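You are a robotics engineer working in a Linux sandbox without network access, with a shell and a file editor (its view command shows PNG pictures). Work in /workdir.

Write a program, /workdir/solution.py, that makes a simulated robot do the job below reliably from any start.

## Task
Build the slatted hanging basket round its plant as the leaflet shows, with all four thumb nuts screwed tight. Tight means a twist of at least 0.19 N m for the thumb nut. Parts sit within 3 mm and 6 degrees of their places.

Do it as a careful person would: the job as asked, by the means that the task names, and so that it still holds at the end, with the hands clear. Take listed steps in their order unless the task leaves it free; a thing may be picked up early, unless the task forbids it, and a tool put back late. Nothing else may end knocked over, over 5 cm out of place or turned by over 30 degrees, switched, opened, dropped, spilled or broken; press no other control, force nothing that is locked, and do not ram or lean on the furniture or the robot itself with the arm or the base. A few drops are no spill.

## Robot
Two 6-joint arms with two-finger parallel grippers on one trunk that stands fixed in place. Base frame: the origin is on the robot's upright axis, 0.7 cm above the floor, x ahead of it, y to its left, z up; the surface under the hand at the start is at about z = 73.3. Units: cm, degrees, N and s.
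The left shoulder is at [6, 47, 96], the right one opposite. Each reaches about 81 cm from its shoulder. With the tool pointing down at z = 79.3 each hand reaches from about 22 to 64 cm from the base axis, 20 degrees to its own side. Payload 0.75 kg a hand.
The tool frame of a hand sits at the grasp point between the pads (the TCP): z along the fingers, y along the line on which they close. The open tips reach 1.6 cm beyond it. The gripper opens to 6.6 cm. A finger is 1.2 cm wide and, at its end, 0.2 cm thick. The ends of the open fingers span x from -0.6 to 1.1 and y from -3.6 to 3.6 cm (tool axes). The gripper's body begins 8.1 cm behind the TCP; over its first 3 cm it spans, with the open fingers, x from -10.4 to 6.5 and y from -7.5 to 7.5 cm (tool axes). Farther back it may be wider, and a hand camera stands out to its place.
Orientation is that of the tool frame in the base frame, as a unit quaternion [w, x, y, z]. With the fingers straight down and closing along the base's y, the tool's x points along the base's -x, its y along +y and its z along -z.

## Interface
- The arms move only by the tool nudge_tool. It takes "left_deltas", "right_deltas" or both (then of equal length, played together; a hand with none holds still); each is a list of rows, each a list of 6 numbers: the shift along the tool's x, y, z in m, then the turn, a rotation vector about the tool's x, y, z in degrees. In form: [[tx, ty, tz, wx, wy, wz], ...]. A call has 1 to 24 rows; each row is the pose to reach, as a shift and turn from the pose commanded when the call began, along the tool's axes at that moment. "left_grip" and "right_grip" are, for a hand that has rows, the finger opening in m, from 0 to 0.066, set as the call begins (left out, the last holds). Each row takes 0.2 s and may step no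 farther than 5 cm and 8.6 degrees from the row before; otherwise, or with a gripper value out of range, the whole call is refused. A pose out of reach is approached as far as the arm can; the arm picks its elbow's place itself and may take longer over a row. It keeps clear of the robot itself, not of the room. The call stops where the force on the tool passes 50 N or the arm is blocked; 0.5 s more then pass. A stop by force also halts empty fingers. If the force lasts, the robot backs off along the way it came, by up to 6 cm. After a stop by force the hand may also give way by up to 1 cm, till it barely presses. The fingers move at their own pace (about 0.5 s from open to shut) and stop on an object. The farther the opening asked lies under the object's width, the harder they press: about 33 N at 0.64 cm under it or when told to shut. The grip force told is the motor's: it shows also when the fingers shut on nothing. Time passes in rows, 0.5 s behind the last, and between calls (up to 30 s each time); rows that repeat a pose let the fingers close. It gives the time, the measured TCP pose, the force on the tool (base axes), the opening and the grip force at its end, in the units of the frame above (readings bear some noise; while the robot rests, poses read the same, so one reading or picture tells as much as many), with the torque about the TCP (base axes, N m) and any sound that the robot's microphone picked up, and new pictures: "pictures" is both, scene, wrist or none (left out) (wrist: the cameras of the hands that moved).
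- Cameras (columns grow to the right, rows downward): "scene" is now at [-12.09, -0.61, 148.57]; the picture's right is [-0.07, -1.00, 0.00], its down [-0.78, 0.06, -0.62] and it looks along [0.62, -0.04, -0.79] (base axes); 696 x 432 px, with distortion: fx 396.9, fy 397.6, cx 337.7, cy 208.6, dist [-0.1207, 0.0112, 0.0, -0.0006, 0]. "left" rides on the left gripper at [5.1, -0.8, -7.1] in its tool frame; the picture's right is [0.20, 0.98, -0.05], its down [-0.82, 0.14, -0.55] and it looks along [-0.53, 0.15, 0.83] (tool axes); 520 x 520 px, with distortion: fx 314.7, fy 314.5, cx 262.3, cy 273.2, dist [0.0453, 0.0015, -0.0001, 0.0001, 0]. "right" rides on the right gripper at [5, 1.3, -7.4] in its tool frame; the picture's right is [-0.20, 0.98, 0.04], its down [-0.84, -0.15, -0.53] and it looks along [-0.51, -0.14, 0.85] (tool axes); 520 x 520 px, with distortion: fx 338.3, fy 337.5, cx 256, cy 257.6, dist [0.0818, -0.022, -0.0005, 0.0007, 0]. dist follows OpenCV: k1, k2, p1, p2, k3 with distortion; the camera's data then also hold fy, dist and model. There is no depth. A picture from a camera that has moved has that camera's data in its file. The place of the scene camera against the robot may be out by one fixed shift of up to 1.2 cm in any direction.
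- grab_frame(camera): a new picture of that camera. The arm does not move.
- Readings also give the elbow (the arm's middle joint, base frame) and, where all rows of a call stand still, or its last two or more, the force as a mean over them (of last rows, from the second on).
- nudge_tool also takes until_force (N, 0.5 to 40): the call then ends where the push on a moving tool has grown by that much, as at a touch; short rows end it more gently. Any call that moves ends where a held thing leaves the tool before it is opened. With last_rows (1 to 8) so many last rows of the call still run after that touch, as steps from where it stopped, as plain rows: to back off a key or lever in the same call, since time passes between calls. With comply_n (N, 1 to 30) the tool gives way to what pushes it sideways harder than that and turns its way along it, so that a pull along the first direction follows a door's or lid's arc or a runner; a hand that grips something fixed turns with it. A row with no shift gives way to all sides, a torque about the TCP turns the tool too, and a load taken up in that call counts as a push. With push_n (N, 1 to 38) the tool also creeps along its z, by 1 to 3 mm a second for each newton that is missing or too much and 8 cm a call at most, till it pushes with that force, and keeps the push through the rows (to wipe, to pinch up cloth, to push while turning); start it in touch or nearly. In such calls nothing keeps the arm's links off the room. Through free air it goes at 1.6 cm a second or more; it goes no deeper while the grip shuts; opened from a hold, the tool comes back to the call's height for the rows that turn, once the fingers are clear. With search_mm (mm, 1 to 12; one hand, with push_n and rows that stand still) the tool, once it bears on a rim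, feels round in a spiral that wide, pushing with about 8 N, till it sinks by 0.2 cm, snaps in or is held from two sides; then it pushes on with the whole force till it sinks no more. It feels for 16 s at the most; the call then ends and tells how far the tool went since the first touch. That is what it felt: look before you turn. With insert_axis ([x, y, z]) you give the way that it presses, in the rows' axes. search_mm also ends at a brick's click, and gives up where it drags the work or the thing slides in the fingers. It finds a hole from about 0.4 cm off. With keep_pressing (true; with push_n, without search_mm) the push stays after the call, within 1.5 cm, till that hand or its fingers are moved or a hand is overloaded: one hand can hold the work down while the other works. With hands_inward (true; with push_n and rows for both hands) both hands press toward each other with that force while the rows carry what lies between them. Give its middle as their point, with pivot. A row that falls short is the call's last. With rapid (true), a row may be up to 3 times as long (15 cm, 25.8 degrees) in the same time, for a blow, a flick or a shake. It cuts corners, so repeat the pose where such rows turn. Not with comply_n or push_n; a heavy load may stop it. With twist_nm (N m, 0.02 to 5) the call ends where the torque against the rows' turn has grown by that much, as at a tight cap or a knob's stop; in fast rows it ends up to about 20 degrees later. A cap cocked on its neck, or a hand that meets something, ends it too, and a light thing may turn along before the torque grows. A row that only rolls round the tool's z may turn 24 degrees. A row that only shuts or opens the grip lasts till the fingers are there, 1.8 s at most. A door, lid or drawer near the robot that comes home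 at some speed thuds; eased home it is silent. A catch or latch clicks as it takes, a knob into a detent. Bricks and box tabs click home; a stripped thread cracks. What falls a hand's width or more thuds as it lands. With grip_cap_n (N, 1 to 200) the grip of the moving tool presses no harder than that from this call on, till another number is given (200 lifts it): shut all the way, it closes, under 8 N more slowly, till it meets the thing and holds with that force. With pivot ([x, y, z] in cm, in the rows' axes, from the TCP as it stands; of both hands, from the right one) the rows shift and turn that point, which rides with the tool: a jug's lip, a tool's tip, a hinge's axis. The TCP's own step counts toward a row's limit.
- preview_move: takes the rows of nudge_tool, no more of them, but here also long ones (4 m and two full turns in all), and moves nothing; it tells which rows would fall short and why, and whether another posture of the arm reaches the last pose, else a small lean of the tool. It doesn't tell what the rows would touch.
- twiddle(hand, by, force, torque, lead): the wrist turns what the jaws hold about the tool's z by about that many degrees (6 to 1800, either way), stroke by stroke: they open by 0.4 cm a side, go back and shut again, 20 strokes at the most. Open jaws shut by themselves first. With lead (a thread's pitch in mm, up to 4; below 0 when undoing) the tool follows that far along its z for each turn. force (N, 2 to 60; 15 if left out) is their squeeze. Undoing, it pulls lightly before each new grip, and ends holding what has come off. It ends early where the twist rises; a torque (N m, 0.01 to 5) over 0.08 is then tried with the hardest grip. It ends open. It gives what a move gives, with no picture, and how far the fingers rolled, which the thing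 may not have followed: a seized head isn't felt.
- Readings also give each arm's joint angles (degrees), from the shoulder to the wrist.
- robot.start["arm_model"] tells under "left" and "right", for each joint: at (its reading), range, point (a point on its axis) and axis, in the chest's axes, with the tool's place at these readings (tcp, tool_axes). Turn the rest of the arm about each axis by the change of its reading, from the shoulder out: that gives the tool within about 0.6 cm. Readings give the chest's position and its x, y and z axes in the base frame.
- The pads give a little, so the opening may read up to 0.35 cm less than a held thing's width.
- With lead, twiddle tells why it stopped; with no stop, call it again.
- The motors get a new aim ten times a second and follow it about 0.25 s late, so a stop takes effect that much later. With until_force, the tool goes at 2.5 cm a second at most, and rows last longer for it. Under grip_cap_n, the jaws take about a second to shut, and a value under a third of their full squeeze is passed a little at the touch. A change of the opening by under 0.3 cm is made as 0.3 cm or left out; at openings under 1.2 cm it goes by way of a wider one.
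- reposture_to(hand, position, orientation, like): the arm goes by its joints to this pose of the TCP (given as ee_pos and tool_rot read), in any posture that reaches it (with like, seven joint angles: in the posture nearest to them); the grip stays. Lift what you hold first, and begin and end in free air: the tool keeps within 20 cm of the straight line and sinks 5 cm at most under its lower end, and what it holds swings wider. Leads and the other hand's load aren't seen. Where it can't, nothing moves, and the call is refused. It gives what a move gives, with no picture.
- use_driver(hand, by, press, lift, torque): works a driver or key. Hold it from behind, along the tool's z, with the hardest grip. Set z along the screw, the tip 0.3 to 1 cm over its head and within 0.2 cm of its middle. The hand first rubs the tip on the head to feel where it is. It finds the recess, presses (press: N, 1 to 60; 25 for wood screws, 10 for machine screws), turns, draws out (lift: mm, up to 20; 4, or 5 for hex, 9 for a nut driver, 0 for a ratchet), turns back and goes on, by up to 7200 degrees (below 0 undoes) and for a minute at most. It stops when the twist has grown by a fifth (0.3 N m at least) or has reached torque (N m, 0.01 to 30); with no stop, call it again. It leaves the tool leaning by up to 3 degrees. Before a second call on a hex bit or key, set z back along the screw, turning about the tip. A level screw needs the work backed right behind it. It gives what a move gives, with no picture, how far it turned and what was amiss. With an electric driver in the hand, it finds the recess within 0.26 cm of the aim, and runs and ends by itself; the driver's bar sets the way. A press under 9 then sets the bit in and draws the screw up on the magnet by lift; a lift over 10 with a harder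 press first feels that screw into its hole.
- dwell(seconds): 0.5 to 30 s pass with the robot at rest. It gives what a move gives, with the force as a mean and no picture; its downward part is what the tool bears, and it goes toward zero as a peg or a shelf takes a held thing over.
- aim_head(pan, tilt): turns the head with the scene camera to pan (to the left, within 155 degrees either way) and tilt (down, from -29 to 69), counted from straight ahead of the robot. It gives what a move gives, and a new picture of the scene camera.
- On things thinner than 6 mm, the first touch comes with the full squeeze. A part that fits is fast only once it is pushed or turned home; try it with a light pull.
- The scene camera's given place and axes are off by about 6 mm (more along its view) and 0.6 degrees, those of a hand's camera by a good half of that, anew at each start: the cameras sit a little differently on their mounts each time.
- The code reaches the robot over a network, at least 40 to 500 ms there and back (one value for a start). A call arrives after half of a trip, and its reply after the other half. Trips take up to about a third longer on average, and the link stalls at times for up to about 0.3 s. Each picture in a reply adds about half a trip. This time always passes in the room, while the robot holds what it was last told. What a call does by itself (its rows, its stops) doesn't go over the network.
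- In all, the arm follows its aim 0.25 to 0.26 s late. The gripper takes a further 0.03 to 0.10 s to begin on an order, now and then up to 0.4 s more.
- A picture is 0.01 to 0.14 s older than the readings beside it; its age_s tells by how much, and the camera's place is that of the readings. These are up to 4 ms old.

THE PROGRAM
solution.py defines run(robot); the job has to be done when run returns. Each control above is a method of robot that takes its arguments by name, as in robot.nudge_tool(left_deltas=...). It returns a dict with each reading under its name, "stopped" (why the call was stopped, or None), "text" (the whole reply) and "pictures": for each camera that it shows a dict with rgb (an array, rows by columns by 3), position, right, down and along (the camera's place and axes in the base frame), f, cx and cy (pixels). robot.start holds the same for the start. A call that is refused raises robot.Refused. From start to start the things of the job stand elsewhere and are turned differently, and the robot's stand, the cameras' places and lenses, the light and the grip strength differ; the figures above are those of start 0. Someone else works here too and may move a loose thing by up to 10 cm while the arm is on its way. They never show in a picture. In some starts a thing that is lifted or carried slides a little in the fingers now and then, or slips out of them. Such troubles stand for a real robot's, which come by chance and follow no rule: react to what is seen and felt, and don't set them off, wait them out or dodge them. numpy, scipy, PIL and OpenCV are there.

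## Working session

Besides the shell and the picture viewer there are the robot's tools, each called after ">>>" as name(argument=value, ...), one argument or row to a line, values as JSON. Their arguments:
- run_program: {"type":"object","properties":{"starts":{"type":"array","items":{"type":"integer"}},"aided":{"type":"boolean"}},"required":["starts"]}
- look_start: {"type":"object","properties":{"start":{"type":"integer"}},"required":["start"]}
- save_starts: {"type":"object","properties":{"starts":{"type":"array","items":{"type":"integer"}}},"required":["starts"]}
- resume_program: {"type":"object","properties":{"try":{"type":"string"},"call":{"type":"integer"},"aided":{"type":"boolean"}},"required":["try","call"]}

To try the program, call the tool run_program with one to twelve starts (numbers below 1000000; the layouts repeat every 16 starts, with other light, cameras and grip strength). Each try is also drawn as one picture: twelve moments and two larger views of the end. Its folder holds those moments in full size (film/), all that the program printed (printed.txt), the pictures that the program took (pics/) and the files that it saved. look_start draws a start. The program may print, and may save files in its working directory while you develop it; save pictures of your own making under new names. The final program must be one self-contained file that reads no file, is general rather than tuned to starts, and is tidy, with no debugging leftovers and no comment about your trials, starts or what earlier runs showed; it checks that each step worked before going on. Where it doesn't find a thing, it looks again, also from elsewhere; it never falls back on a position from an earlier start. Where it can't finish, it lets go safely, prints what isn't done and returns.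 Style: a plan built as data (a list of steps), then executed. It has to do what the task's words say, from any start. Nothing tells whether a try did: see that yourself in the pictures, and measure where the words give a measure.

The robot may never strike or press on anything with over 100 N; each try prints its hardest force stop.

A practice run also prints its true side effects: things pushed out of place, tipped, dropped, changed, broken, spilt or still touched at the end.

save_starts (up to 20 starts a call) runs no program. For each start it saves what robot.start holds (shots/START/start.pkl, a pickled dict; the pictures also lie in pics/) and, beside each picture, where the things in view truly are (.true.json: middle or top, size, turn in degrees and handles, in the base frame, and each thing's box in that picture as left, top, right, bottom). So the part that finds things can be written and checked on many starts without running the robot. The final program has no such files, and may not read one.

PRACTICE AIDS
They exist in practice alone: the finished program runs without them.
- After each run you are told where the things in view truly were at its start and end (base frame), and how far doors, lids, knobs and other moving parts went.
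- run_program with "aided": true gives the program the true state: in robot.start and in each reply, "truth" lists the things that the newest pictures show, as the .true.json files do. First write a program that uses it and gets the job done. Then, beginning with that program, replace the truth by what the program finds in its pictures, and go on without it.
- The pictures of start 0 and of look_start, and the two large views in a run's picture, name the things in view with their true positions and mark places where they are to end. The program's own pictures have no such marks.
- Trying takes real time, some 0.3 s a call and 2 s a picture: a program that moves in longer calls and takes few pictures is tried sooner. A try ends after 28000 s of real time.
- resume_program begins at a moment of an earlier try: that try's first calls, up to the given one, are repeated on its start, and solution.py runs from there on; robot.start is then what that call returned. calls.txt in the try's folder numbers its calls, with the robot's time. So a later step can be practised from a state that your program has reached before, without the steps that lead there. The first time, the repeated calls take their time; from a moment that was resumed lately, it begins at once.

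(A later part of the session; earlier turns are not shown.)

```bash
cd /workdir && cat src/00_head.py src/10_geometry.py src/20_arm.py
```

```text
"""Build the slatted hanging basket round its plant.

Lengths are in cm, angles in degrees, all places in the robot's base frame.
"""
import copy
import itertools
from dataclasses import dataclass, replace
from functools import cache, cached_property

import cv2
import numpy as np
from scipy import ndimage
from scipy.sparse import coo_matrix
from scipy.sparse.csgraph import connected_components
from scipy.spatial.transform import Rotation
import devlog as dev  # DEV


class Setback(Exception):
    """An attempt went wrong in a way that another attempt may put right."""


# ---------------------------------------------------------------- geometry

UP = np.array([0.0, 0.0, 1.0])


def rot_x(angle):
    c, s = np.cos(np.radians(angle)), np.sin(np.radians(angle))
    return np.array([[1, 0, 0], [0, c, -s], [0, s, c]])


def rot_y(angle):
    c, s = np.cos(np.radians(angle)), np.sin(np.radians(angle))
    return np.array([[c, 0, s], [0, 1, 0], [-s, 0, c]])


def rot_z(angle):
    c, s = np.cos(np.radians(angle)), np.sin(np.radians(angle))
    return np.array([[c, -s, 0], [s, c, 0], [0, 0, 1]])


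def from_rotvec(vector):
    return cv2.Rodrigues(np.radians(np.asarray(vector, float)))[0]


def to_rotvec(matrix):
    return Rotation.from_matrix(matrix).as_rotvec(degrees=True)


def norm(vectors):
    return np.linalg.norm(vectors, axis=-1)


def unit(vectors):
    return vectors / (norm(vectors)[..., None] + 1e-12)


def heading(vector):
    return float(np.degrees(np.arctan2(vector[1], vector[0])))


def wrap(angle, period=360.0):
    return (angle + period / 2) % period - period / 2


def circle(radius, z=0.0, count=24):
    angles = (np.arange(count) + 0.5) * 2 * np.pi / count
    return np.c_[radius * np.cos(angles), radius * np.sin(angles), np.full(count, z)]


class Pose:
    """A rigid frame: its origin p and the matrix R whose columns are its axes."""

    def __init__(self, p=(0, 0, 0), R=np.eye(3)):
        self.p, self.R = np.array(p, float), np.array(R, float)

    def __matmul__(self, other):
        return Pose(self.p + self.R @ other.p, self.R @ other.R)

    def __call__(self, points):
        return np.asarray(points, float) @ self.R.T + self.p

    @property
    def inverse(self):
        return Pose(-self.p @ self.R, self.R.T)

    @property
    def yaw(self):
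        return heading(self.R[:, 0])

    def shifted(self, shift):
        return Pose(self.p + shift, self.R)

    def raised(self, height):
        return self.shifted(UP * height)

    def nudged(self, change):
        """The pose after a shift and a turn (six numbers) along its own axes."""
        return self @ Pose(change[:3], from_rotvec(change[3:6]))

    def towards(self, other, share):
        turn = to_rotvec(self.R.T @ other.R) * share
        return Pose(self.p + (other.p - self.p) * share, self.R @ from_rotvec(turn))


FINGERS_DOWN = np.diag([-1.0, 1.0, -1.0])


# ---------------------------------------------------------------- pictures

class View:
    """A picture with its lens and the pose of the camera that took it."""

    def __init__(self, picture, arm=None):
        self.rgb = np.ascontiguousarray(picture["rgb"], np.uint8)
        self.f = float(picture["f"])
        self.matrix = np.array([[self.f, 0, picture["cx"]],
                                [0, picture.get("fy", self.f), picture["cy"]], [0, 0, 1]])
        self.dist = np.array(picture.get("dist", np.zeros(5)), float)
        axes = np.array([picture["right"], picture["down"], picture["along"]], float).T
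        self.pose = Pose(picture["position"], Rotation.from_matrix(axes).as_matrix())
        self.clear = np.ones(self.rgb.shape[:2], bool)
        if arm is not None:
            self.arm, self.side, self.motors, self.gap = arm, arm.side, arm.motors.copy(), arm.gap
            self.attach(arm)

    def attach(self, arm):
        """Take the camera's pose from the arm's calibration and blank out the fingers."""
        self.tool = arm.pose_at(self.motors)
        self.pose = self.tool @ arm.mount
        self.clear[:] = True
        for side in (-1, 1):
            self.blank(self.tool(finger_points(self.gap, side)), 13 if arm.calibrated else 61)

    def blank(self, points, margin=13):
        """Disregard what the convex body spanned by these points hides."""
        self.clear &= cv2.dilate(self.silhouette(points), np.ones((margin, margin), np.uint8)) == 0

    def in_tool_frame(self):
        twin = copy.copy(self)
        twin.pose = self.arm.mount
        return twin

    @cached_property
    def colour(self):
        """The picture, balanced against the table's paint."""
        return cv2.GaussianBlur((self.rgb * self.arm.balance).astype(np.float32), (0, 0), 0.6)

    def project(self, points):
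        local = (np.asarray(points, float) - self.pose.p) @ self.pose.R
        x, y = np.moveaxis(local[..., :2] / np.maximum(local[..., 2:], 0.3), -1, 0)
        k1, k2, p1, p2, k3 = self.dist
        r2 = np.minimum(x * x + y * y, 3.0)
        radial = 1 + r2 * (k1 + r2 * (k2 + r2 * k3))
        u = x * radial + 2 * p1 * x * y + p2 * (r2 + 2 * x * x)
        v = y * radial + 2 * p2 * x * y + p1 * (r2 + 2 * y * y)
        return np.stack([u, v], -1) * self.matrix.diagonal()[:2] + self.matrix[:2, 2]

    def local_rays(self, pixels):
        pixels = np.asarray(pixels, float)
        flat = cv2.undistortPointsIter(pixels.reshape(-1, 1, 2), self.matrix, self.dist, None, None,
                                       (cv2.TERM_CRITERIA_COUNT, 20, 0)).reshape(-1, 2)
        return unit(np.c_[flat, np.ones(len(flat))]).reshape(*pixels.shape[:-1], 3)

    def on_plane(self, pixels, point, normal=UP):
        """Where the rays of these pixels meet a plane."""
        rays = self.local_rays(pixels) @ self.pose.R.T
        return self.pose.p + rays * (((point - self.pose.p) @ normal) / (rays @ normal))[..., None]

    def shows(self, pixels, border=2):
        """Which pixels lie inside the picture and beside the fingers."""
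        rows, cols = self.clear.shape
        u, v = np.moveaxis(np.round(pixels).astype(int), -1, 0)
        inside = (u >= border) & (u < cols - border) & (v >= border) & (v < rows - border)
        return inside & self.clear[v.clip(0, rows - 1), u.clip(0, cols - 1)]

    def silhouette(self, points):
        """Mask of the convex body spanned by these points."""
        mask = np.zeros(self.rgb.shape[:2], np.uint8)
        points = points[(points - self.pose.p) @ self.pose.R[:, 2] > 0.3]
        if len(points) > 2:
            pixels = np.round(self.project(points)).clip(-20000, 20000).astype(np.int32)
            cv2.fillConvexPoly(mask, cv2.convexHull(pixels), 1)
        return mask


def sample(image, pixels):
    """Interpolated values of an image on a two-dimensional array of pixel places."""
    return cv2.remap(image, np.asarray(pixels, np.float32), None, cv2.INTER_LINEAR,
                     borderMode=cv2.BORDER_REPLICATE)


# ---------------------------------------------------------------- arms

FINGERTIP = 1.6           # how far the tips reach beyond the grasp point
WIDE_OPEN = 6.6
WRIST_TO_TOOL = np.array([[0.0, 0, 1], [0, 1, 0], [-1, 0, 0]])
MOTOR_LOW = np.array([-100.0, -60, 24, -150, 8, -168])
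MOTOR_HIGH = np.array([100.0, 69.3, 165, 150, 122, 168])
STIFFNESS = np.array([3.5, 3.5, 4.2, 1.0, 1.0, 0.25])      # of the motors, in N m for each degree
# A finger's cross-sections, from the tip back: z, lowest x, highest x, thickness.
FINGER = np.array([[1.6, -0.6, 0.7, 0.2], [-1.4, -1.5, 1.6, 1.3],
                   [-4.8, -2.6, 2.6, 2.0], [-7.8, -2.3, 2.3, 2.2]])


@cache
def finger_points(gap, side):
    """Points on the surface of one finger, in the tool frame."""
    z = np.linspace(FINGER[-1, 0], FINGER[0, 0], 15)
    low, high, thick = (np.interp(z, FINGER[::-1, 0], FINGER[::-1, k]) for k in (1, 2, 3))
    return np.vstack([np.c_[low + (high - low) * across, side * (gap / 2 + thick * out), z]
                      for across in (0, 0.25, 0.5, 0.75, 1) for out in (0, 1)])


def box_points(xs, ys, zs, step=0.9):
    spans = [np.linspace(a, b, int(np.ceil((b - a) / step)) + 1) for a, b in (xs, ys, zs)]
    grid = np.stack(np.meshgrid(*spans, indexing="ij"), -1)
    shell = np.ones(grid.shape[:3], bool)
    shell[1:-1, 1:-1, 1:-1] = False
    return grid[shell]


class Arm:
    """One arm: its kinematics, its calibration and its moves, which make up for joint friction."""

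    def __init__(self, robot, side):
        self.robot, self.side = robot, side
        self.inward = 1 if side == "right" else -1
        model = robot.start["arm_model"][side]
        points = np.array(model["point"]) + robot.start["chest position"]
        self.shoulder = points[1]
        start = self._angles(model["at"])
        self.upper = (points[3] - points[1]) @ rot_z(start[0]) @ rot_y(start[1]) * [1, 0, 1]
        self.fore = norm(points[5] - points[3])
        self.hand = norm(np.subtract(model["tcp"], model["point"][5]))
        self.offsets = np.zeros(6)
        self.calibrated = False
        # Where a motor comes to rest against its aim after moving down (row 0) or up (row 1).
        self.lag = np.array([[0.15, 1.15, 0.6, 0.3, 0.3, 0.15], [-0.15, -0.7, -0.45, -0.2, -0.2, -0.15]])
        self.sense = np.zeros(6)
        self.read(robot.start)
        self.aim, self.anchored = self.motors.copy(), False
        self.mount = self.pose.inverse @ View(robot.start["pictures"][side]).pose
        self.body = np.vstack([box_points((-1.9, 1.9), (-7.5, 7.5), (-10.2, -7.8)),
                               box_points((-3, 3), (-3.5, 3.5), (-17, -9), 1.5),
                               box_points((-10.4, -3), (-2.2, 2.2), (-14, -10), 1.2),
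                               box_points((-3, 1.4), (-1, 1), (-2, 0.4)) + self.mount.p])

    def _angles(self, reading):
        return np.delete(reading, 2) * [self.inward, 1, 1, self.inward, 1, self.inward]

    def forward(self, joints):
        upper = rot_z(joints[0]) @ rot_y(joints[1])
        fore = upper @ rot_y(joints[2] - 90)
        hand = fore @ rot_x(joints[3]) @ rot_y(joints[4]) @ rot_x(joints[5])
        tip = self.shoulder + upper @ self.upper + fore[:, 0] * self.fore + hand[:, 0] * self.hand
        return Pose(tip, hand @ WRIST_TO_TOOL)

    def pose_at(self, motors):
        return self.forward(motors + self.offsets)

    @property
    def pose(self):
        return self.pose_at(self.motors)

    def solve(self, pose, margin=0.0):
        """The motor angles that put the tool at this pose, or None if it is out of reach."""
        wrist = pose.p - pose.R[:, 2] * self.hand - self.shoulder
        span, upper = norm(wrist), norm(self.upper)
        bend = (span ** 2 - upper ** 2 - self.fore ** 2) / (2 * upper * self.fore)
        if abs(bend) >= 1:
            return None
        crook = np.arctan2(self.upper[0], self.upper[2])
        rise = np.arccos((span ** 2 + upper ** 2 - self.fore ** 2) / (2 * span * upper))
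        base = np.degrees([np.arctan2(wrist[1], wrist[0]),
                           np.arctan2(norm(wrist[:2]), wrist[2]) - rise - crook, np.arccos(bend) + crook])
        m = (rot_z(base[0]) @ rot_y(base[1] + base[2] - 90)).T @ pose.R @ WRIST_TO_TOOL.T
        hand = np.degrees([np.arctan2(m[1, 0], -m[2, 0]), np.arccos(np.clip(m[0, 0], -1, 1)),
                           np.arctan2(m[0, 1], m[0, 2])])
        motors, margin = np.r_[base, hand] - self.offsets, margin * np.array([1, 0.5, 0.7, 1, 1.5, 1])
        if np.any(motors < MOTOR_LOW + margin) or np.any(motors > MOTOR_HIGH - margin):
            return None
        return motors

    def reach_to(self, point):
        return norm(np.asarray(point)[..., :2] - self.shoulder[:2])

    def forearm(self, motors):
        """Points along the arm's middle line from the wrist to the elbow."""
        joints, tool = motors + self.offsets, self.pose_at(motors)
        elbow = self.shoulder + rot_z(joints[0]) @ rot_y(joints[1]) @ self.upper
        return np.linspace(tool([0, 0, -self.hand]), elbow, 12)

    def jacobian(self, motors, point=(0, 0, 0)):
        """Shift of a point of the tool frame for one degree of each motor."""
        here = self.forward(motors)(point)
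        return np.array([self.forward(motors + step)(point) - here for step in np.eye(6) * 0.01]).T * 100

    def read(self, reply):
        """Take over a reply's readings; the tool's place refines the rounded joint angles."""
        rough = self._angles(reply[f"{self.side}_joint angles"])
        slope = self.jacobian(rough)
        miss = reply[f"{self.side}_ee_pos"] - self.forward(rough).p
        self.motors = rough + slope.T @ np.linalg.solve(slope @ slope.T + 0.15 * np.eye(3), miss)
        self.gap = reply[f"{self.side}_finger_gap"]
        self.force = np.array(reply[f"{self.side}_force"])
        self.twist = -self.forward(self.motors).R[:, 2] @ reply[f"{self.side}_ft_torque"]

    def send(self, aims, grip=None, look=False, **options):
        """Play a list of motor aims as rows. Returns the hand camera's view if one is asked for."""
        aims = list(aims)
        while aims:
            batch, aims = aims[:20], aims[20:]
            origin = self.forward(self.aim).inverse
            steps = [origin @ self.forward(aim) for aim in batch]
            call = {f"{self.side}_deltas": [np.r_[s.p / 100, to_rotvec(s.R)].tolist() for s in steps]}
            if grip is not None:
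                call[f"{self.side}_grip"] = float(np.clip(grip, 0, WIDE_OPEN)) / 100
            if look and not aims:
                call["pictures"] = "wrist"
            reply = self.robot.nudge_tool(**call, **options)
            self.read(reply)
            self.aim = batch[-1].copy()
            if reply["stopped"]:
                self.aim, self.anchored = self.motors.copy(), False
                raise Setback(f"the {self.side} arm was stopped: {reply['stopped']}")
        return View(reply["pictures"][self.side], self) if look else None

    def anchor(self):
        """In free air, give the arm an absolute aim, so that later rows start from a known pose."""
        if not self.anchored:
            motors = np.clip(self.motors, MOTOR_LOW, MOTOR_HIGH)
            pose = self.forward(motors)
            like = np.insert(motors * [self.inward, 1, 1, self.inward, 1, self.inward], 2, 0)
            quaternion = np.roll(Rotation.from_matrix(pose.R).as_quat(), 1)
            reply = self.robot.reposture_to(hand=self.side, position=pose.p.tolist(),
                                            orientation=quaternion.tolist(), like=like.tolist())
            self.read(reply)
            self.aim, self.anchored = motors, not reply["stopped"]

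    def _lead(self, sense):
        """How far each aim must lie ahead for a motor that moves in this sense (0: rests)."""
        return -(self.lag[0] * (1 - sense) + self.lag[1] * (1 + sense)) / 2

    def follow(self, path, hold=0, learn=True, **options):
        """Move along a list of motor angles, one to a row."""
        path = np.array([self.motors, *path])
        travel = np.abs(np.diff(path, axis=0)).sum(0)
        aims = []
        for before, after in zip(path, path[1:]):
            self.sense = np.where(np.abs(after - before) > 1e-4, np.sign(after - before), self.sense) * (travel > 0.03)
            aims += self._between(aims[-1] if aims else self.aim, after + self._lead(self.sense), 4.8, 8.4)
        view = self.send(aims + aims[-1:] * hold, **options)
        if learn:
            last_run = (path[-1] - np.where(self.sense > 0, path.min(0), path.max(0))) * self.sense
            moved = np.abs(self.motors - path[0]) > 0.05
            for joint in np.flatnonzero((last_run > 0.03) & (self.sense != 0)):
                miss = np.clip(self.motors[joint] - path[-1, joint], -0.6, 0.6)
                self.lag[int(self.sense[joint] > 0), joint] += (0.35 if moved[joint] else 0.6) * miss
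        return view

    def _between(self, start, end, shift, turn):
        """Motor angles from start (left out) to end in steps of at most this shift and turn."""
        count = 1
        while True:
            path = [start + (end - start) * k / count for k in range(count + 1)]
            poses = [self.forward(motors) for motors in path]
            worst = max(max(norm(b.p - a.p) / shift, norm(to_rotvec(a.R.T @ b.R)) / turn)
                        for a, b in zip(poses, poses[1:]))
            worst = max(worst, np.abs(end - start).max() / count / 12)
            if worst <= 1:
                return path[1:]
            count = max(count + 1, int(count * worst))

    def reach(self, pose):
        motors = self.solve(pose)
        if motors is None:
            raise Setback(f"a pose is out of the {self.side} arm's reach")
        return motors

    def line(self, start, end, step):
        """Motor angles along a straight line of the tool."""
        count = max(1, int(np.ceil(max(norm(end.p - start.p) / step, norm(to_rotvec(start.R.T @ end.R)) / 7))))
        return [self.reach(start.towards(end, (k + 1) / count)) for k in range(count)]

    def sweep(self, start, end):
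        """Motor angles along the joints' shortest way, with a pause at its start so that no corner is cut."""
        return [start] + self._between(start, end, 3.4, 7.5)

    def way(self, start, pose):
        """Motor angles to a pose: along a straight line if the arm can follow one."""
        try:
            return [start] + self.line(self.pose_at(start), pose, 2.5)
        except Setback:
            return self.sweep(start, self.reach(pose))

    def slide(self, *poses, step=2.5, **options):
        """Move the tool in straight lines through these poses."""
        path = []
        for start, end in zip((self.pose, *poses), poses):
            path += self.line(start, end, step)
        return self.follow(path, **options)

    def swing(self, pose, **options):
        """Move to a pose by the joints' shortest way."""
        return self.follow(self.sweep(self.motors, self.reach(pose))[1:], **options)

    def settle(self, pose, tolerance, points=((0, 0, 0),), slack=0.15, tries=10):
        """Correct until these tool points lie within tolerance sideways, and within slack in height."""
        wanted = self.reach(pose)
        weights = np.tile([1 / tolerance, 1 / tolerance, 1 / slack], len(points))
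        slope = np.vstack([self.jacobian(wanted + self.offsets, point) for point in points]) * weights[:, None]
        for attempt in range(tries + 1):
            miss = pose(points) - self.pose(points)
            error = wanted - self.motors
            if norm(miss[:, :2]).max() < tolerance and np.abs(miss[:, 2]).max() < slack and np.abs(error).max() < 1.2:
                return True
            if attempt < tries:
                self.follow([self.motors + self._fewest_motors(slope, miss.ravel() * weights, error)], hold=1)
        return False

    @staticmethod
    def _fewest_motors(slope, miss, error):
        """The correction with the least expected miss: each motor that moves adds its own scatter."""
        scatter = np.array([0.07, 0.1, 0.1, 0.16, 0.16, 0.12])
        slope, miss = np.vstack([slope, np.eye(6) / 0.9]), np.r_[miss, error / 0.9]
        best, least = error, np.inf
        for used in itertools.product((False, True), repeat=6):
            used = np.array(used)
            if used.any():
                step = np.zeros(6)
                step[used] = np.linalg.lstsq(slope[:, used], miss, rcond=None)[0]
                likely = np.sign(step) * np.maximum(np.abs(step), 1.5 * scatter)
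                cost = np.sum((slope @ likely - miss) ** 2) + np.sum((slope * scatter * used) ** 2)
                if cost < least:
                    best, least = step, cost
        return best

    def rest(self, rows=1, **options):
        """Hold still, to work the fingers or to take a picture."""
        return self.send([self.aim] * rows, **options)

    def roll(self, angle, **options):
        """Turn the last joint alone to this angle."""
        angles = np.linspace(self.aim[5], angle, int(abs(angle - self.aim[5]) / 23.5) + 2)[1:]
        return self.send([np.r_[self.aim[:5], value] for value in angles], **options)

    def press(self, force):
        """Push with this force (N) on whatever keeps the tool where it is."""
        torques = self.jacobian(self.motors + self.offsets).T @ force * np.degrees(0.01)
        self.sense[:] = 0
        aim = self.motors + self._lead(self.sense) + torques / STIFFNESS
        aim[5] = self.motors[5]
        self.send([(self.aim + aim) / 2, aim])

    def above(self, bearing, radius, height, yaw=0.0, pitch=0.0, roll=0.0):
        """A pose with the fingers about downward, given round the shoulder; angles count inward."""
        facing = rot_z(self.inward * bearing)
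        turn = rot_z(self.inward * yaw) @ rot_y(-pitch) @ rot_x(self.inward * roll)
        return Pose(self.shoulder * [1, 1, 0] + facing @ [radius, 0, height], facing @ turn @ FINGERS_DOWN)
```

```bash
cd /workdir && cat src/30_calib.py src/40_parts.py src/50_see.py
```

```text
# ---------------------------------------------------------------- calibration

# Views round each shoulder: bearing, radius, height, yaw, pitch, roll.
SURVEY_VIEWS = [
    (-12, 40, 103, 20, -8, 0), (12, 42, 104, 65, 0, 12), (35, 42, 101, 35, -12, 0), (58, 40, 104, 10, -10, 0),
    (55, 34, 103, -35, 0, 0), (45, 44, 101, -75, 5, 12), (28, 46, 103, -10, 5, -20), (15, 40, 102, -55, -5, -12),
    (40, 28, 106, 0, -10, 18), (20, 30, 101, 10, 8, -18), (5, 40, 101, 15, -18, 0), (0, 27, 104, -15, -5, 18),
    (-22, 36, 101, 50, 0, -15), (-38, 31, 106, -35, 0, 0), (-28, 27, 104, 0, -8, 0)]


def feature_tracks(views):
    """Features seen in several views: for each sighting its view, its track and its ray."""
    sift = cv2.SIFT_create(1400, contrastThreshold=0.01, enable_precise_upscale=True)
    rays, codes = [], []
    for view in views:
        grey = cv2.cvtColor(view.rgb, cv2.COLOR_RGB2GRAY)
        spots, code = sift.detectAndCompute(grey, view.clear.astype(np.uint8))
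        rays.append(view.local_rays([spot.pt for spot in spots]))
        codes.append(np.sqrt(code / code.sum(1, keepdims=True)))
    first = np.cumsum([0] + [len(r) for r in rays])
    links = []
    for i, j in itertools.combinations(range(len(views)), 2):
        alike = codes[i] @ codes[j].T
        own = np.arange(len(alike))
        match, best = alike.argmax(1), alike.max(1)
        mutual = best >= alike.max(0)[match]
        alike[own, match] = 0
        a = own[mutual & (1 - best < 0.6 * (1 - alike.max(1)))]
        if len(a) < 14:
            continue
        flat = [r[:, :2] / r[:, 2:] for r in (rays[i][a], rays[j][match[a]])]
        agree = cv2.findEssentialMat(*flat, np.eye(3), cv2.RANSAC, 0.99, 1.2 / views[i].f, 150)[1]
        if agree is not None and agree.sum() >= 12:
            a = a[agree.ravel() > 0]
            links.append(np.c_[first[i] + a, first[j] + match[a]])
    if not links:
        raise Setback("the hand cameras' pictures have nothing in common")
    links = np.vstack(links)
    graph = coo_matrix((np.ones(len(links)), links.T), shape=(first[-1], first[-1]))
    track = connected_components(graph, directed=False)[1]
    seen_in = np.repeat(np.arange(len(views)), np.diff(first))
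    sightings = np.bincount(track)
    distinct = np.bincount(np.unique(np.c_[track, seen_in], axis=0)[:, 0])
    keep = ((sightings >= 2) & (sightings == distinct))[track]
    return seen_in[keep], np.unique(track[keep], return_inverse=True)[1], np.vstack(rays)[keep]


def calibrate(arms, views):
    """Find the joints' zero errors and the hand cameras' seats. Returns the table's height."""
    seen_in, track, rays = feature_tracks(views)
    gather = coo_matrix((np.ones(len(track)), (track, np.arange(len(track))))).tocsr()
    spread = np.tile([0.5, 0.6, 0.8, 3, 3, 3, 0.3, 0.3, 0.3, 0.25, 0.25, 0.25], len(arms))

    def triangulate(errors, weights):
        errors = dict(zip(arms, errors.reshape(-1, 12)))
        poses = [arms[v.side].forward(v.motors + errors[v.side][:6]) @ arms[v.side].mount.nudged(errors[v.side][6:])
                 for v in views]
        origins = np.array([pose.p for pose in poses])[seen_in]
        along = np.einsum("nij,nj->ni", np.array([pose.R for pose in poses])[seen_in], rays)
        across = (np.eye(3) * 1.000001 - along[:, :, None] * along[:, None]) * weights[:, None, None] ** 2
        points = np.linalg.solve((gather @ across.reshape(-1, 9)).reshape(-1, 3, 3),
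                                 (gather @ np.einsum("nij,nj->ni", across, origins))[..., None])[..., 0]
        sight = points[track] - origins
        return points, (unit(sight) - along) * views[0].f, norm(sight)

    errors, trust, distance = np.zeros(len(spread)), np.ones(len(track)), np.full(len(track), 40.0)
    for blur in (30, 15, 8, 4, 2, 1, 1, 0.6, 0.6, 0.6, 0.6, 0.6):
        points, miss, distance = triangulate(errors, trust / distance)
        trust = (distance > 12) / (1 + (norm(miss) / blur / 2) ** 2) + 1e-4
        sound = (gather @ (trust > 0.6) >= 3) & (np.abs(points[:, 2] - 74) < 4) & (np.abs(points[:, 1]) < 75)
        heights = points[sound, 2]
        if len(heights) < 15:
            raise Setback("too little of the table was recognised")
        table = heights[np.exp(-((heights[:, None] - heights) / 0.2) ** 2).sum(1).argmax()]
        level = sound * (blur <= 1) * 3 / (1 + ((points[:, 2] - table) / 0.2) ** 2) + 1e-9

        def residuals(trial):
            places, off, _ = triangulate(trial, trust / distance)
            uneven = places[:, 2] - np.average(places[:, 2], weights=level ** 2)
            return np.r_[(off * trust[:, None]).ravel(), uneven * level, trial / spread]

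        now = residuals(errors)
        slope = np.array([residuals(errors + step) - now for step in np.eye(len(errors)) * 1e-3]).T * 1e3
        errors -= np.linalg.solve(slope.T @ slope, slope.T @ now)
    table = np.average(triangulate(errors, trust / distance)[0][:, 2], weights=level ** 2)
    for arm, own in zip(arms.values(), errors.reshape(-1, 12)):
        arm.offsets, arm.mount, arm.calibrated = own[:6], arm.mount.nudged(own[6:]), True
    for view in views:
        view.attach(arms[view.side])
    return float(table)


# ---------------------------------------------------------------- the kit

# Sizes at scale 1. A part's frame lies in the middle of its underside, with x along its length.
SIZE = {"brown": (15, 1.8, 1.6), "white": (15, 1.8, 1.6), "strap": (14, 1.8, 0.3),
        "nut": (2.46, 2.46, 1.58), "plant": (5.6, 5.6, 8.8), "floor": (15, 15, 2.6), "rods": (12, 12, 13.7)}
NAMES = {"brown": "a brown slat", "white": "a white slat", "strap": "a strap", "nut": "a nut",
         "plant": "the plant", "floor": "the basket's floor"}
SLATS = ("brown", "white")
ROD = 6.0                 # rods and holes stand this far from the middle
ROD_TOP = 13.7
RING_RADIUS, RING_TOP = 2.55, 3.6
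LOOP_LEG, LOOP_TOP, WIRE = 1.8, 4.8, 0.5
HUB_RADIUS, HUB_TOP = 0.68, 0.48
PLANT_TOP, POT_FOOT = 17.0, 2.19
BOARDS = (-6, -3, 0, 3, 6)
CORNERS = np.array([[1, 1, 0], [-1, 1, 0], [-1, -1, 0], [1, -1, 0]]) * ROD

# The room that things take up, as rounded prisms: x, y, half length, half width, radius, foot, top.
RODS = [(x, y, 0, 0, 0.3, 2.6, ROD_TOP) for x, y, _ in CORNERS]
PRISMS = {"brown": [(0, 0, 7.4, 0.8, 0.1, 0, 1.6)], "white": [(0, 0, 7.4, 0.8, 0.1, 0, 1.6)],
          "strap": [(0, 0, 6.9, 0.8, 0.1, 0, 0.3), (0, 0, 1.8, 0, 0.25, 0, 3.6), (0, 0, 1.2, 0, 0.25, 0, LOOP_TOP)],
          "nut": [(0, 0, 0, 0, HUB_RADIUS, 0, HUB_TOP), (0, 0, 0, 0, 1.25, HUB_TOP, 1.58)],
          "plant": [(0, 0, 0, 0, 2.4, 0, 4), (0, 0, 0, 0, 2.8, 4, PLANT_TOP)],
          "floor": [(0, 0, 7.4, 7.4, 0.1, 0, 2.6), (0, 0, 0, 0, RING_RADIUS, 0, RING_TOP), *RODS],
          "rods": RODS,
          "basket": [(0, 0, 7.4, 7.4, 1, 0, ROD_TOP + 0.5), (0, 0, 0, 0, 3.8, 0, 3 + PLANT_TOP),
                     (0, 0, 1.8, ROD, 1.2, 0, 12.2 + LOOP_TOP)]}


def block(length, width, low, high, x=0.0, y=0.0):
    return np.array([CORNERS / ROD * [length / 2, width / 2, 0] * full + [x, y, z]
                     for full, z in ((0, low), (1, low), (1, high), (0, high))])


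def turned(profile, x=0.0, count=24):
    return np.array([circle(radius, z, count) + [x, 0, 0] for radius, z in profile])


def edges_of(rings, step):
    """Points on the edges of a surface given as rings of corners: place, direction and both faces' normals."""
    after = np.roll(rings, -1, 1)
    faces = unit(np.cross(after[1:] - rings[:-1], rings[1:] - after[:-1]))
    edges = np.vstack([np.stack([rings[1:-1], after[1:-1], faces[:-1], faces[1:]], 2).reshape(-1, 4, 3),
                       np.stack([rings[:-1], rings[1:], faces, np.roll(faces, 1, 1)], 2).reshape(-1, 4, 3)])
    points = []
    for start, end, one, other in edges[np.sum(edges[:, 2] * edges[:, 3], 1) < 0.999]:
        count = int(np.ceil(np.sqrt(norm(end - start) / step) * 1.5 - 0.6))
        points += [[start + (end - start) * (k + 0.5) / count, unit(end - start), one, other] for k in range(count)]
    return np.array(points)


@cache
def model_edges(kind):
    length, width, height = SIZE[kind]
    if kind == "floor":
        points = np.vstack([edges_of(block(length, 1.8, height / 2, height, y=y)[1:], 0.25) for y in BOARDS])
        return points[norm(points[:, 0, :2]) > 3.6]
    if kind == "rods":
        rod = turned([*((0.3, z) for z in (2.6, 5.8, 9, 11, 12.2, 13, ROD_TOP - 0.07)), (0.23, ROD_TOP), (0, ROD_TOP)])
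        return np.vstack([edges_of(rod + corner, 0.03) for corner in CORNERS])
    if kind == "nut":
        head = [(0, HUB_TOP), (length / 2, HUB_TOP), (length / 2, height), (0.31, height), (0.31, height - 0.03)]
        return edges_of(turned(head), 0.15)
    if kind == "plant":
        profile = [(0, 0), (POT_FOOT, 0), (2.72, 6.7), (2.8, 6.71), (2.82, height), (2.62, height), (2.62, height - 0.01)]
        return edges_of(turned(profile, count=36), 0.1)
    edges = [edges_of(block(length, width, 0, height), 0.04)]
    bore = [(0.6, height), (0.5, height), (0.37, height - 0.17), (0.37, height - 0.2)]
    if kind == "strap":
        bore = [(0.6, height), (0.38, height), (0.38, height - 0.03)]
        wire, bend = circle(WIRE / 2, 0, 18) - [LOOP_LEG, 0, 0], LOOP_TOP - LOOP_LEG - WIRE / 2
        arch = [wire @ rot_y(angle).T + UP * bend for angle in range(0, 181, 15)]
        edges.append(edges_of(np.array([wire + UP * height, *arch, arch[-1] + UP * (height - bend)]), 0.08))
    return np.vstack(edges + [edges_of(turned(bore, x), 0.2) for x in (-ROD, ROD)])


@dataclass(eq=False)
class Part:
    kind: str
    pose: Pose
    scale: float
    built: bool = False
    view: View = None       # the close view that it was last measured in

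    @property
    def size(self):
        return np.array(SIZE[self.kind]) * self.scale

    def at(self, points):
        """Where points of the scale-1 model are."""
        return self.pose(np.asarray(points, float) * self.scale)

    def varied(self, change):
        """A copy, shifted and turned in its own axes and scaled (seven numbers)."""
        return replace(self, pose=self.pose.nudged(change), scale=self.scale * (1 + change[6]))

    @property
    def upright(self):
        return self.pose.R[2, 2] > 0.95

    def skin(self):
        return self.at(model_skin(self.kind))


@cache
def model_skin(kind):
    """Points all over a part's surface."""
    return np.vstack([box_points((x - a - r, x + a + r), (y - b - r, y + b + r), (low, high), 1.2) if a else
                      np.vstack([circle(r, z, int(3 + 3 * r)) + [x, y, 0] for z in np.linspace(low, high, 8)])
                      for x, y, a, b, r, low, high in PRISMS[kind]])


@dataclass(eq=False)
class Grasp:
    tool: Pose              # in the part's frame
    width: float
    opening: float
    approach: float         # length of the straight way in, along the fingers
    cost: float
    builds: bool            # whether the part can be built in with it


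def grasp_at(contact, width, play, sole, yaw, lean, roll=0, cost=0.0, builds=False, approach=3.0, beyond=1.8):
    """A grasp at a point of a part, with the fingertips staying above the height of sole."""
    turn = rot_z(yaw) @ rot_x(roll) @ rot_y(-lean) @ FINGERS_DOWN
    opening = min(width + 2 * play, WIDE_OPEN)
    room = contact[2] - sole - 0.65 * abs(turn[2, 0]) - (opening / 2 + 0.2) * abs(turn[2, 1])
    beyond = min(beyond, room / -turn[2, 2])
    return Grasp(Pose(contact + turn[:, 2] * (beyond - FINGERTIP), turn), width, opening, approach,
                 cost + abs(lean) / 30 + abs(roll) / 8, builds)


@cache
def grasps_of(kind, scale):
    """The ways to take an upright part, the best first."""
    def point(x, y, z):
        return np.array([x, y, z]) * scale

    width = SIZE[kind][1] * scale
    if kind in SLATS:
        grasps = [grasp_at(rot_z(yaw) @ point(x, 0, 0.9), width, 0.5 if roll else 0.7, 0.15 if roll else 0.35,
                           yaw, lean, roll, cost=-min(lean, 8) / 15, builds=x == -4.3 and not roll and lean <= 32)
                  for yaw in (0, 180) for x in (-4.3, 0, 4.3) for lean in (-20, -10, 0, 8, 16, 24, 32, 42)
                  for roll in (0, -12, 12, -24, 24, -32, 32)]
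    elif kind == "strap":
        leans = (-20, -10, 0, 10, 20, 30, 40, 48)
        grasps = [grasp_at(point(0, 0, 4.3), WIRE * scale, 0.5, 1.0, yaw, lean, roll, builds=not roll and lean <= 20)
                  for yaw in (0, 180) for lean in leans for roll in (0, -12, 12, -24, 24)]
        grasps += [grasp_at(point(0, 0, 2.6), (2 * LOOP_LEG + WIRE) * scale, 0.9, 1.0, yaw + skew, lean,
                            cost=0.5 + abs(skew) / 10, approach=4.5)
                   for yaw in (-90, 90) for skew in (0, -15, 15) for lean in leans]
        grasps += [grasp_at(point(x, 0, 2.0), WIRE * scale, 0.45, 0.6, yaw + skew, lean,
                            cost=3 + abs(skew) / 40, beyond=0.9)
                   for x in (-LOOP_LEG, LOOP_LEG) for yaw in (-90, 90) for skew in range(-40, 41, 10) for lean in (40, 48)]
    elif kind == "nut":
        grasps = [grasp_at(point(0, 0, 1.05), width, 0.7, 0.45 - abs(lean) / 250, yaw, lean, builds=not lean)
                  for yaw in range(0, 360, 15) for lean in (-30, -15, 0, 12, 22, 32, 42)]
        grasps += [grasp_at(point(0, 0, 1.15), width, 0.7, 0, yaw, lean, cost=1, beyond=0.45)
                   for yaw in range(0, 360, 10) for lean in (44, 50)]
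    elif kind == "plant":
        grasps = [grasp_at(point(0, 0, 8.0), width, 1.0, 0, yaw, lean, builds=True, approach=6.5, beyond=1.3)
                  for yaw in range(0, 360, 10) for lean in (42, 50, 60)]
    else:
        grasps = [grasp_at(point(0, 0, 3.2), 2 * RING_RADIUS * scale, 1.0, 2.8 * scale, yaw, lean, approach=4.5)
                  for yaw in range(0, 360, 15) for lean in (-8, 0, 8, 16)]
        grasps += [grasp_at(point(x, y, 11.5), 0.6 * scale, 0.8, 0, yaw, lean, cost=5, approach=5.5, beyond=2.2)
                   for x, y, _ in CORNERS for yaw in range(0, 360, 20) for lean in (0, 15, 25)]
    return sorted(grasps, key=lambda grasp: grasp.cost)


# ---------------------------------------------------------------- finding things

TABLE_PAINT = np.array([0.88, 1.0, 0.89])


def ramp(value, zero, one):
    return np.clip((value - zero) / (one - zero), 0, 1)


def balance_of(views, table):
    """The colour gains of a camera that give the table ahead of the robot its known paint."""
    ahead = np.stack(np.meshgrid(np.arange(30.0, 62), np.arange(-45.0, 45), [table]), -1)[:, :, 0]
    colours = np.vstack([sample(view.rgb, view.project(ahead))[view.shows(view.project(ahead))] for view in views])
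    mint = colours[:, 1].astype(float) - colours[:, 0]
    return TABLE_PAINT / np.median(colours[mint >= np.percentile(mint, 90) - 12], 0)


def likeness(colour, kind):
    """How well colours, balanced against the table's paint, suit a kind of thing (0 to 1)."""
    red, green, blue = np.moveaxis(colour + 0.02, -1, 0)
    warmth, yellow = (red - blue) / red, (green - blue) / np.maximum(red - blue, 0.01)
    mint = 1 - (red + blue) / (2 * green)
    if kind in ("brown", "floor"):
        return ramp(red / green, 1.05, 1.18) * ramp(yellow, 0.74, 0.62) * ramp(yellow, -0.2, 0) * ramp(red, 0.45, 0.8)
    if kind == "pot":
        return ramp(red / green, 1.06, 1.16) * ramp(yellow, 0.8, 0.66) * ramp(yellow, -0.2, 0) * ramp(red, 0.15, 0.25)
    if kind == "white":
        return ramp(np.minimum(red, blue), 0.98, 1.14) * ramp(mint, 0.095, 0.055)
    if kind == "strap":
        return ramp(green, 0.88, 0.7) * ramp(warmth, 0.25, 0.14) * ramp(mint, 0.11, 0.06)
    if kind == "nut":
        return ramp(warmth, 0.17, 0.33) * ramp(yellow, 0.55, 0.68) * ramp(yellow, 1.3, 1.15) * ramp(red, 0.35, 0.55)
    if kind == "flower":
        return ramp(mint, -0.35, -0.7) * ramp(blue / green, 1.1, 1.4) * ramp(red, 0.3, 0.5)
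    return ramp(red / green, 0.99, 0.94) * ramp(mint, 0.03, 0.07) * ramp(blue / green, 0.66, 0.76) * ramp(green, 0.45, 0.6)


class Chart:
    """Views laid over each other on a level plane, as if seen from straight above."""

    def __init__(self, views, middle, spans, cell=0.25, steep=0.5, hiding=()):
        axes = [np.arange(-span, span + cell / 2, cell) for span in spans]
        self.points = np.stack(np.meshgrid(*axes, [0.0], indexing="ij"), -1)[:, :, 0] + middle
        self.cell = cell
        layers = np.full((*self.points.shape, len(views)), 255, np.uint8)
        for k, view in enumerate(views):
            pixels, sight = view.project(self.points), unit(self.points - view.pose.p)
            good = view.shows(pixels) & (sight[..., 2] < -steep) & (sight @ view.pose.R[:, 2] > 0.3)
            if hiding:
                good &= sample(sum(view.silhouette(part.skin()) for part in hiding), pixels) == 0
            layers[good, :, k] = np.minimum(sample(view.colour, pixels)[good] * 120, 254)
        layers.sort(-1)
        count = (layers < 255).sum(-1, keepdims=True)
        self.seen = count[..., 0, 0] > 0
        middles = np.take_along_axis(layers, np.concatenate([np.maximum(count - 1, 0), count], -1) // 2, -1)
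        self.colour = (middles.mean(-1) / 120 * self.seen[..., None]).astype(np.float32)

    def like(self, kind):
        return (likeness(self.colour, kind) * self.seen).astype(np.float32)

    def match(self, kind, scale, allowed, least=0.45):
        """The parts of a kind that show in the chart, with their scores, best first."""
        length, width, height = SIZE[kind]
        axis = np.arange(-int((length * 0.72 + 2) / self.cell), int((length * 0.72 + 2) / self.cell) + 1)
        around = np.stack(np.meshgrid(axis, axis, [0], indexing="ij"), -1)[:, :, 0] * self.cell / scale
        evidence = (self.like(kind) - 0.4) * self.seen
        best, yaws = np.zeros(self.seen.shape, np.float32), np.zeros(self.seen.shape)
        for yaw in [0] if kind == "nut" else range(0, 180, 3):
            x, y, _ = np.moveaxis(np.abs(around @ rot_z(yaw)), -1, 0)
            if kind == "nut":
                body = np.hypot(x, y) < length / 2
                beside = [np.abs(np.hypot(x, y) - length) < 0.5]
            elif kind == "floor":
                body = (x < length / 2) & (y < 6.9) & (np.abs(wrap(y, 3)) < 0.9)
                beside = [(x < 5) & (y < 6) & ~body, np.abs(np.maximum(x, y) - 8.2) < 0.5]
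            else:
                body = (x < length / 2) & (y < width / 2)
                beside = [(x < length / 2) & (np.abs(y - width) < 0.7), (np.abs(x - length / 2 - 1) < 0.8) & (y < 1)]
            kernel = body / body.sum() - sum(zone / zone.sum() for zone in beside) / len(beside)
            score = cv2.filter2D(evidence, -1, kernel.astype(np.float32), borderType=cv2.BORDER_CONSTANT)
            yaws[score > best] = yaw
            best = np.maximum(best, score)
        best *= allowed
        found = []
        while best.max() > least:
            index = np.unravel_index(best.argmax(), best.shape)
            pose = Pose(self.points[index] - UP * height * scale, rot_z(yaws[index]))
            found.append((float(best[index]), Part(kind, pose, scale)))
            best[np.all(np.abs(pose.inverse(self.points)[..., :2]) < [length / 2 + 1, width / 2 + 1], -1)] = 0
        return found


def find_plant(views, places, scale):
    """The plant at the one of these places where the most views show a pot under blossoms."""
    votes = []
    for kind, heights, blur in (("pot", (1, 2.5), 2), ("flower", (12, 14.5), 9)):
        total, count = 0, 0.5
        for view in views:
            mask = cv2.GaussianBlur(likeness(view.colour, kind), (0, 0), blur)
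            for height in heights:
                points = places + UP * height * scale
                pixels = view.project(points)
                good = view.shows(pixels) & ((points - view.pose.p) @ view.pose.R[:, 2] > 3)
                total, count = total + good * sample(mask, pixels[None])[0], count + good
        votes.append(total / count)
    score = (votes[0] + 0.15) * votes[1]
    return Part("plant", Pose(places[score.argmax()]), scale) if score.max() > 0.05 else None


PROBE = np.arange(-45, 45.1, 0.5)


def probe_edges(part, view, spread, model):
    """For each edge point in sight: the contrast peaks across it, its weight and how it moves with the pose."""
    points = part.at(model[:, 0])
    sight = view.pose.p - points
    facing = np.einsum("nkj,nj->nk", model[:, 2:] @ part.pose.R.T, sight) > 0
    pixels = view.project(points)
    along = view.project(points + 0.02 * model[:, 1] @ part.pose.R.T) - pixels + 1e-9
    sharp = np.sum(model[:, 2] * model[:, 3], 1) < 0.9
    weight = np.where(facing.all(1), 0.7 * sharp, facing.any(1)) * ramp(norm(along) * norm(sight) / view.f, 0, 0.014)
    keep = (weight > 0.1) & view.shows(pixels) & (sight @ view.pose.R[:, 2] < -2)
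    if part.kind == "plant":
        keep &= np.sum(model[:, 0, :2] * unit((sight @ part.pose.R)[:, :2]), 1) > -0.3
    if keep.sum() < 12:
        return None
    pixels, along = pixels[keep], unit(along[keep])
    across = along[:, ::-1] * [1, -1]
    lines = pixels[:, None] + across[:, None] * PROBE[:, None]
    profile = sum(sample(view.colour, lines + along[:, None] * k) for k in (-1.5, 0, 1.5)) + 0.5
    slope = 2 * ndimage.gaussian_filter1d(profile, 1.8, axis=1, order=1) / ndimage.uniform_filter1d(profile, 25, axis=1)
    contrast = norm(2 * slope - slope.mean(-1, keepdims=True))
    peaks = (contrast >= ndimage.maximum_filter1d(contrast, 5, axis=1)) * contrast ** 2 / (contrast ** 2 + 0.04 ** 2)
    moves = [np.sum((view.project(part.varied(step).at(model[keep, 0])) - pixels) * across, 1) * 100
             for step in spread / 100]
    return peaks, weight[keep], np.array(moves).T


def fit_edges(part, views, spread, models=None):
    """The part moved so that its edges suit the views, and the share of them that does.

    The spread tells how far it may be off: three shifts and three turns in its own axes, and the scale.
    A matrix gives such changes as its rows. models may give, for each view, the edges to look for.
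    """
    models = models or [model_edges(part.kind)] * len(views)
    spread = np.diag(spread) if np.ndim(spread) == 1 else np.array(spread)
    spread = spread[spread.any(1)]
    dice = np.random.default_rng(0)
    change, share = np.zeros(len(spread)), 0.0
    for scatter in (1.0, 0.3, 0.0):
        probes = [probe_edges(part.varied(change @ spread), view, spread, model) for view, model in zip(views, models)]
        if not any(probes):
            return part, 0.0
        peaks, weight, moves = (np.concatenate(column) for column in zip(*filter(None, probes)))
        step = np.zeros(len(spread))
        if scatter:
            few = dice.permutation(len(peaks))[:500]
            trials = dice.normal(0, scatter, (1500, len(spread)))
            for _ in range(7):
                blur = max(0.8, 0.25 * np.std(trials @ moves[few].T, 0).mean())
                near = np.minimum(ndimage.gaussian_filter1d(peaks[few], 2 * blur, axis=1) * 5 * blur, 1)
                index = np.round((trials @ moves[few].T - PROBE[0]) * 2).astype(int).clip(0, len(PROBE) - 1)
                merit = near[np.arange(len(few)), index] @ weight[few] / weight[few].sum()
                best = trials[np.argsort(0.008 * norm(change + trials) ** 2 - merit)[:60]]
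                trials = np.vstack([best, dice.choice(best, 700) + 0.5 * (dice.choice(best, 700) - dice.choice(best, 700))])
            step = best[0]
        for blur in (1.5, 1.2, 1, 0.8, 0.8, 0.8):
            pull = peaks * np.exp(-0.5 * ((PROBE - (moves @ step)[:, None]) / blur) ** 2)
            mass = pull.sum(1) + 1e-9
            trust = weight * mass / 4
            step = np.linalg.solve(moves.T * trust @ moves + np.eye(len(spread)),
                                   moves.T @ (trust * (pull @ PROBE) / mass) - change)
        change, share = change + step, float(np.average(mass > 0.25, weights=weight))
    return part.varied(change @ spread), share
```

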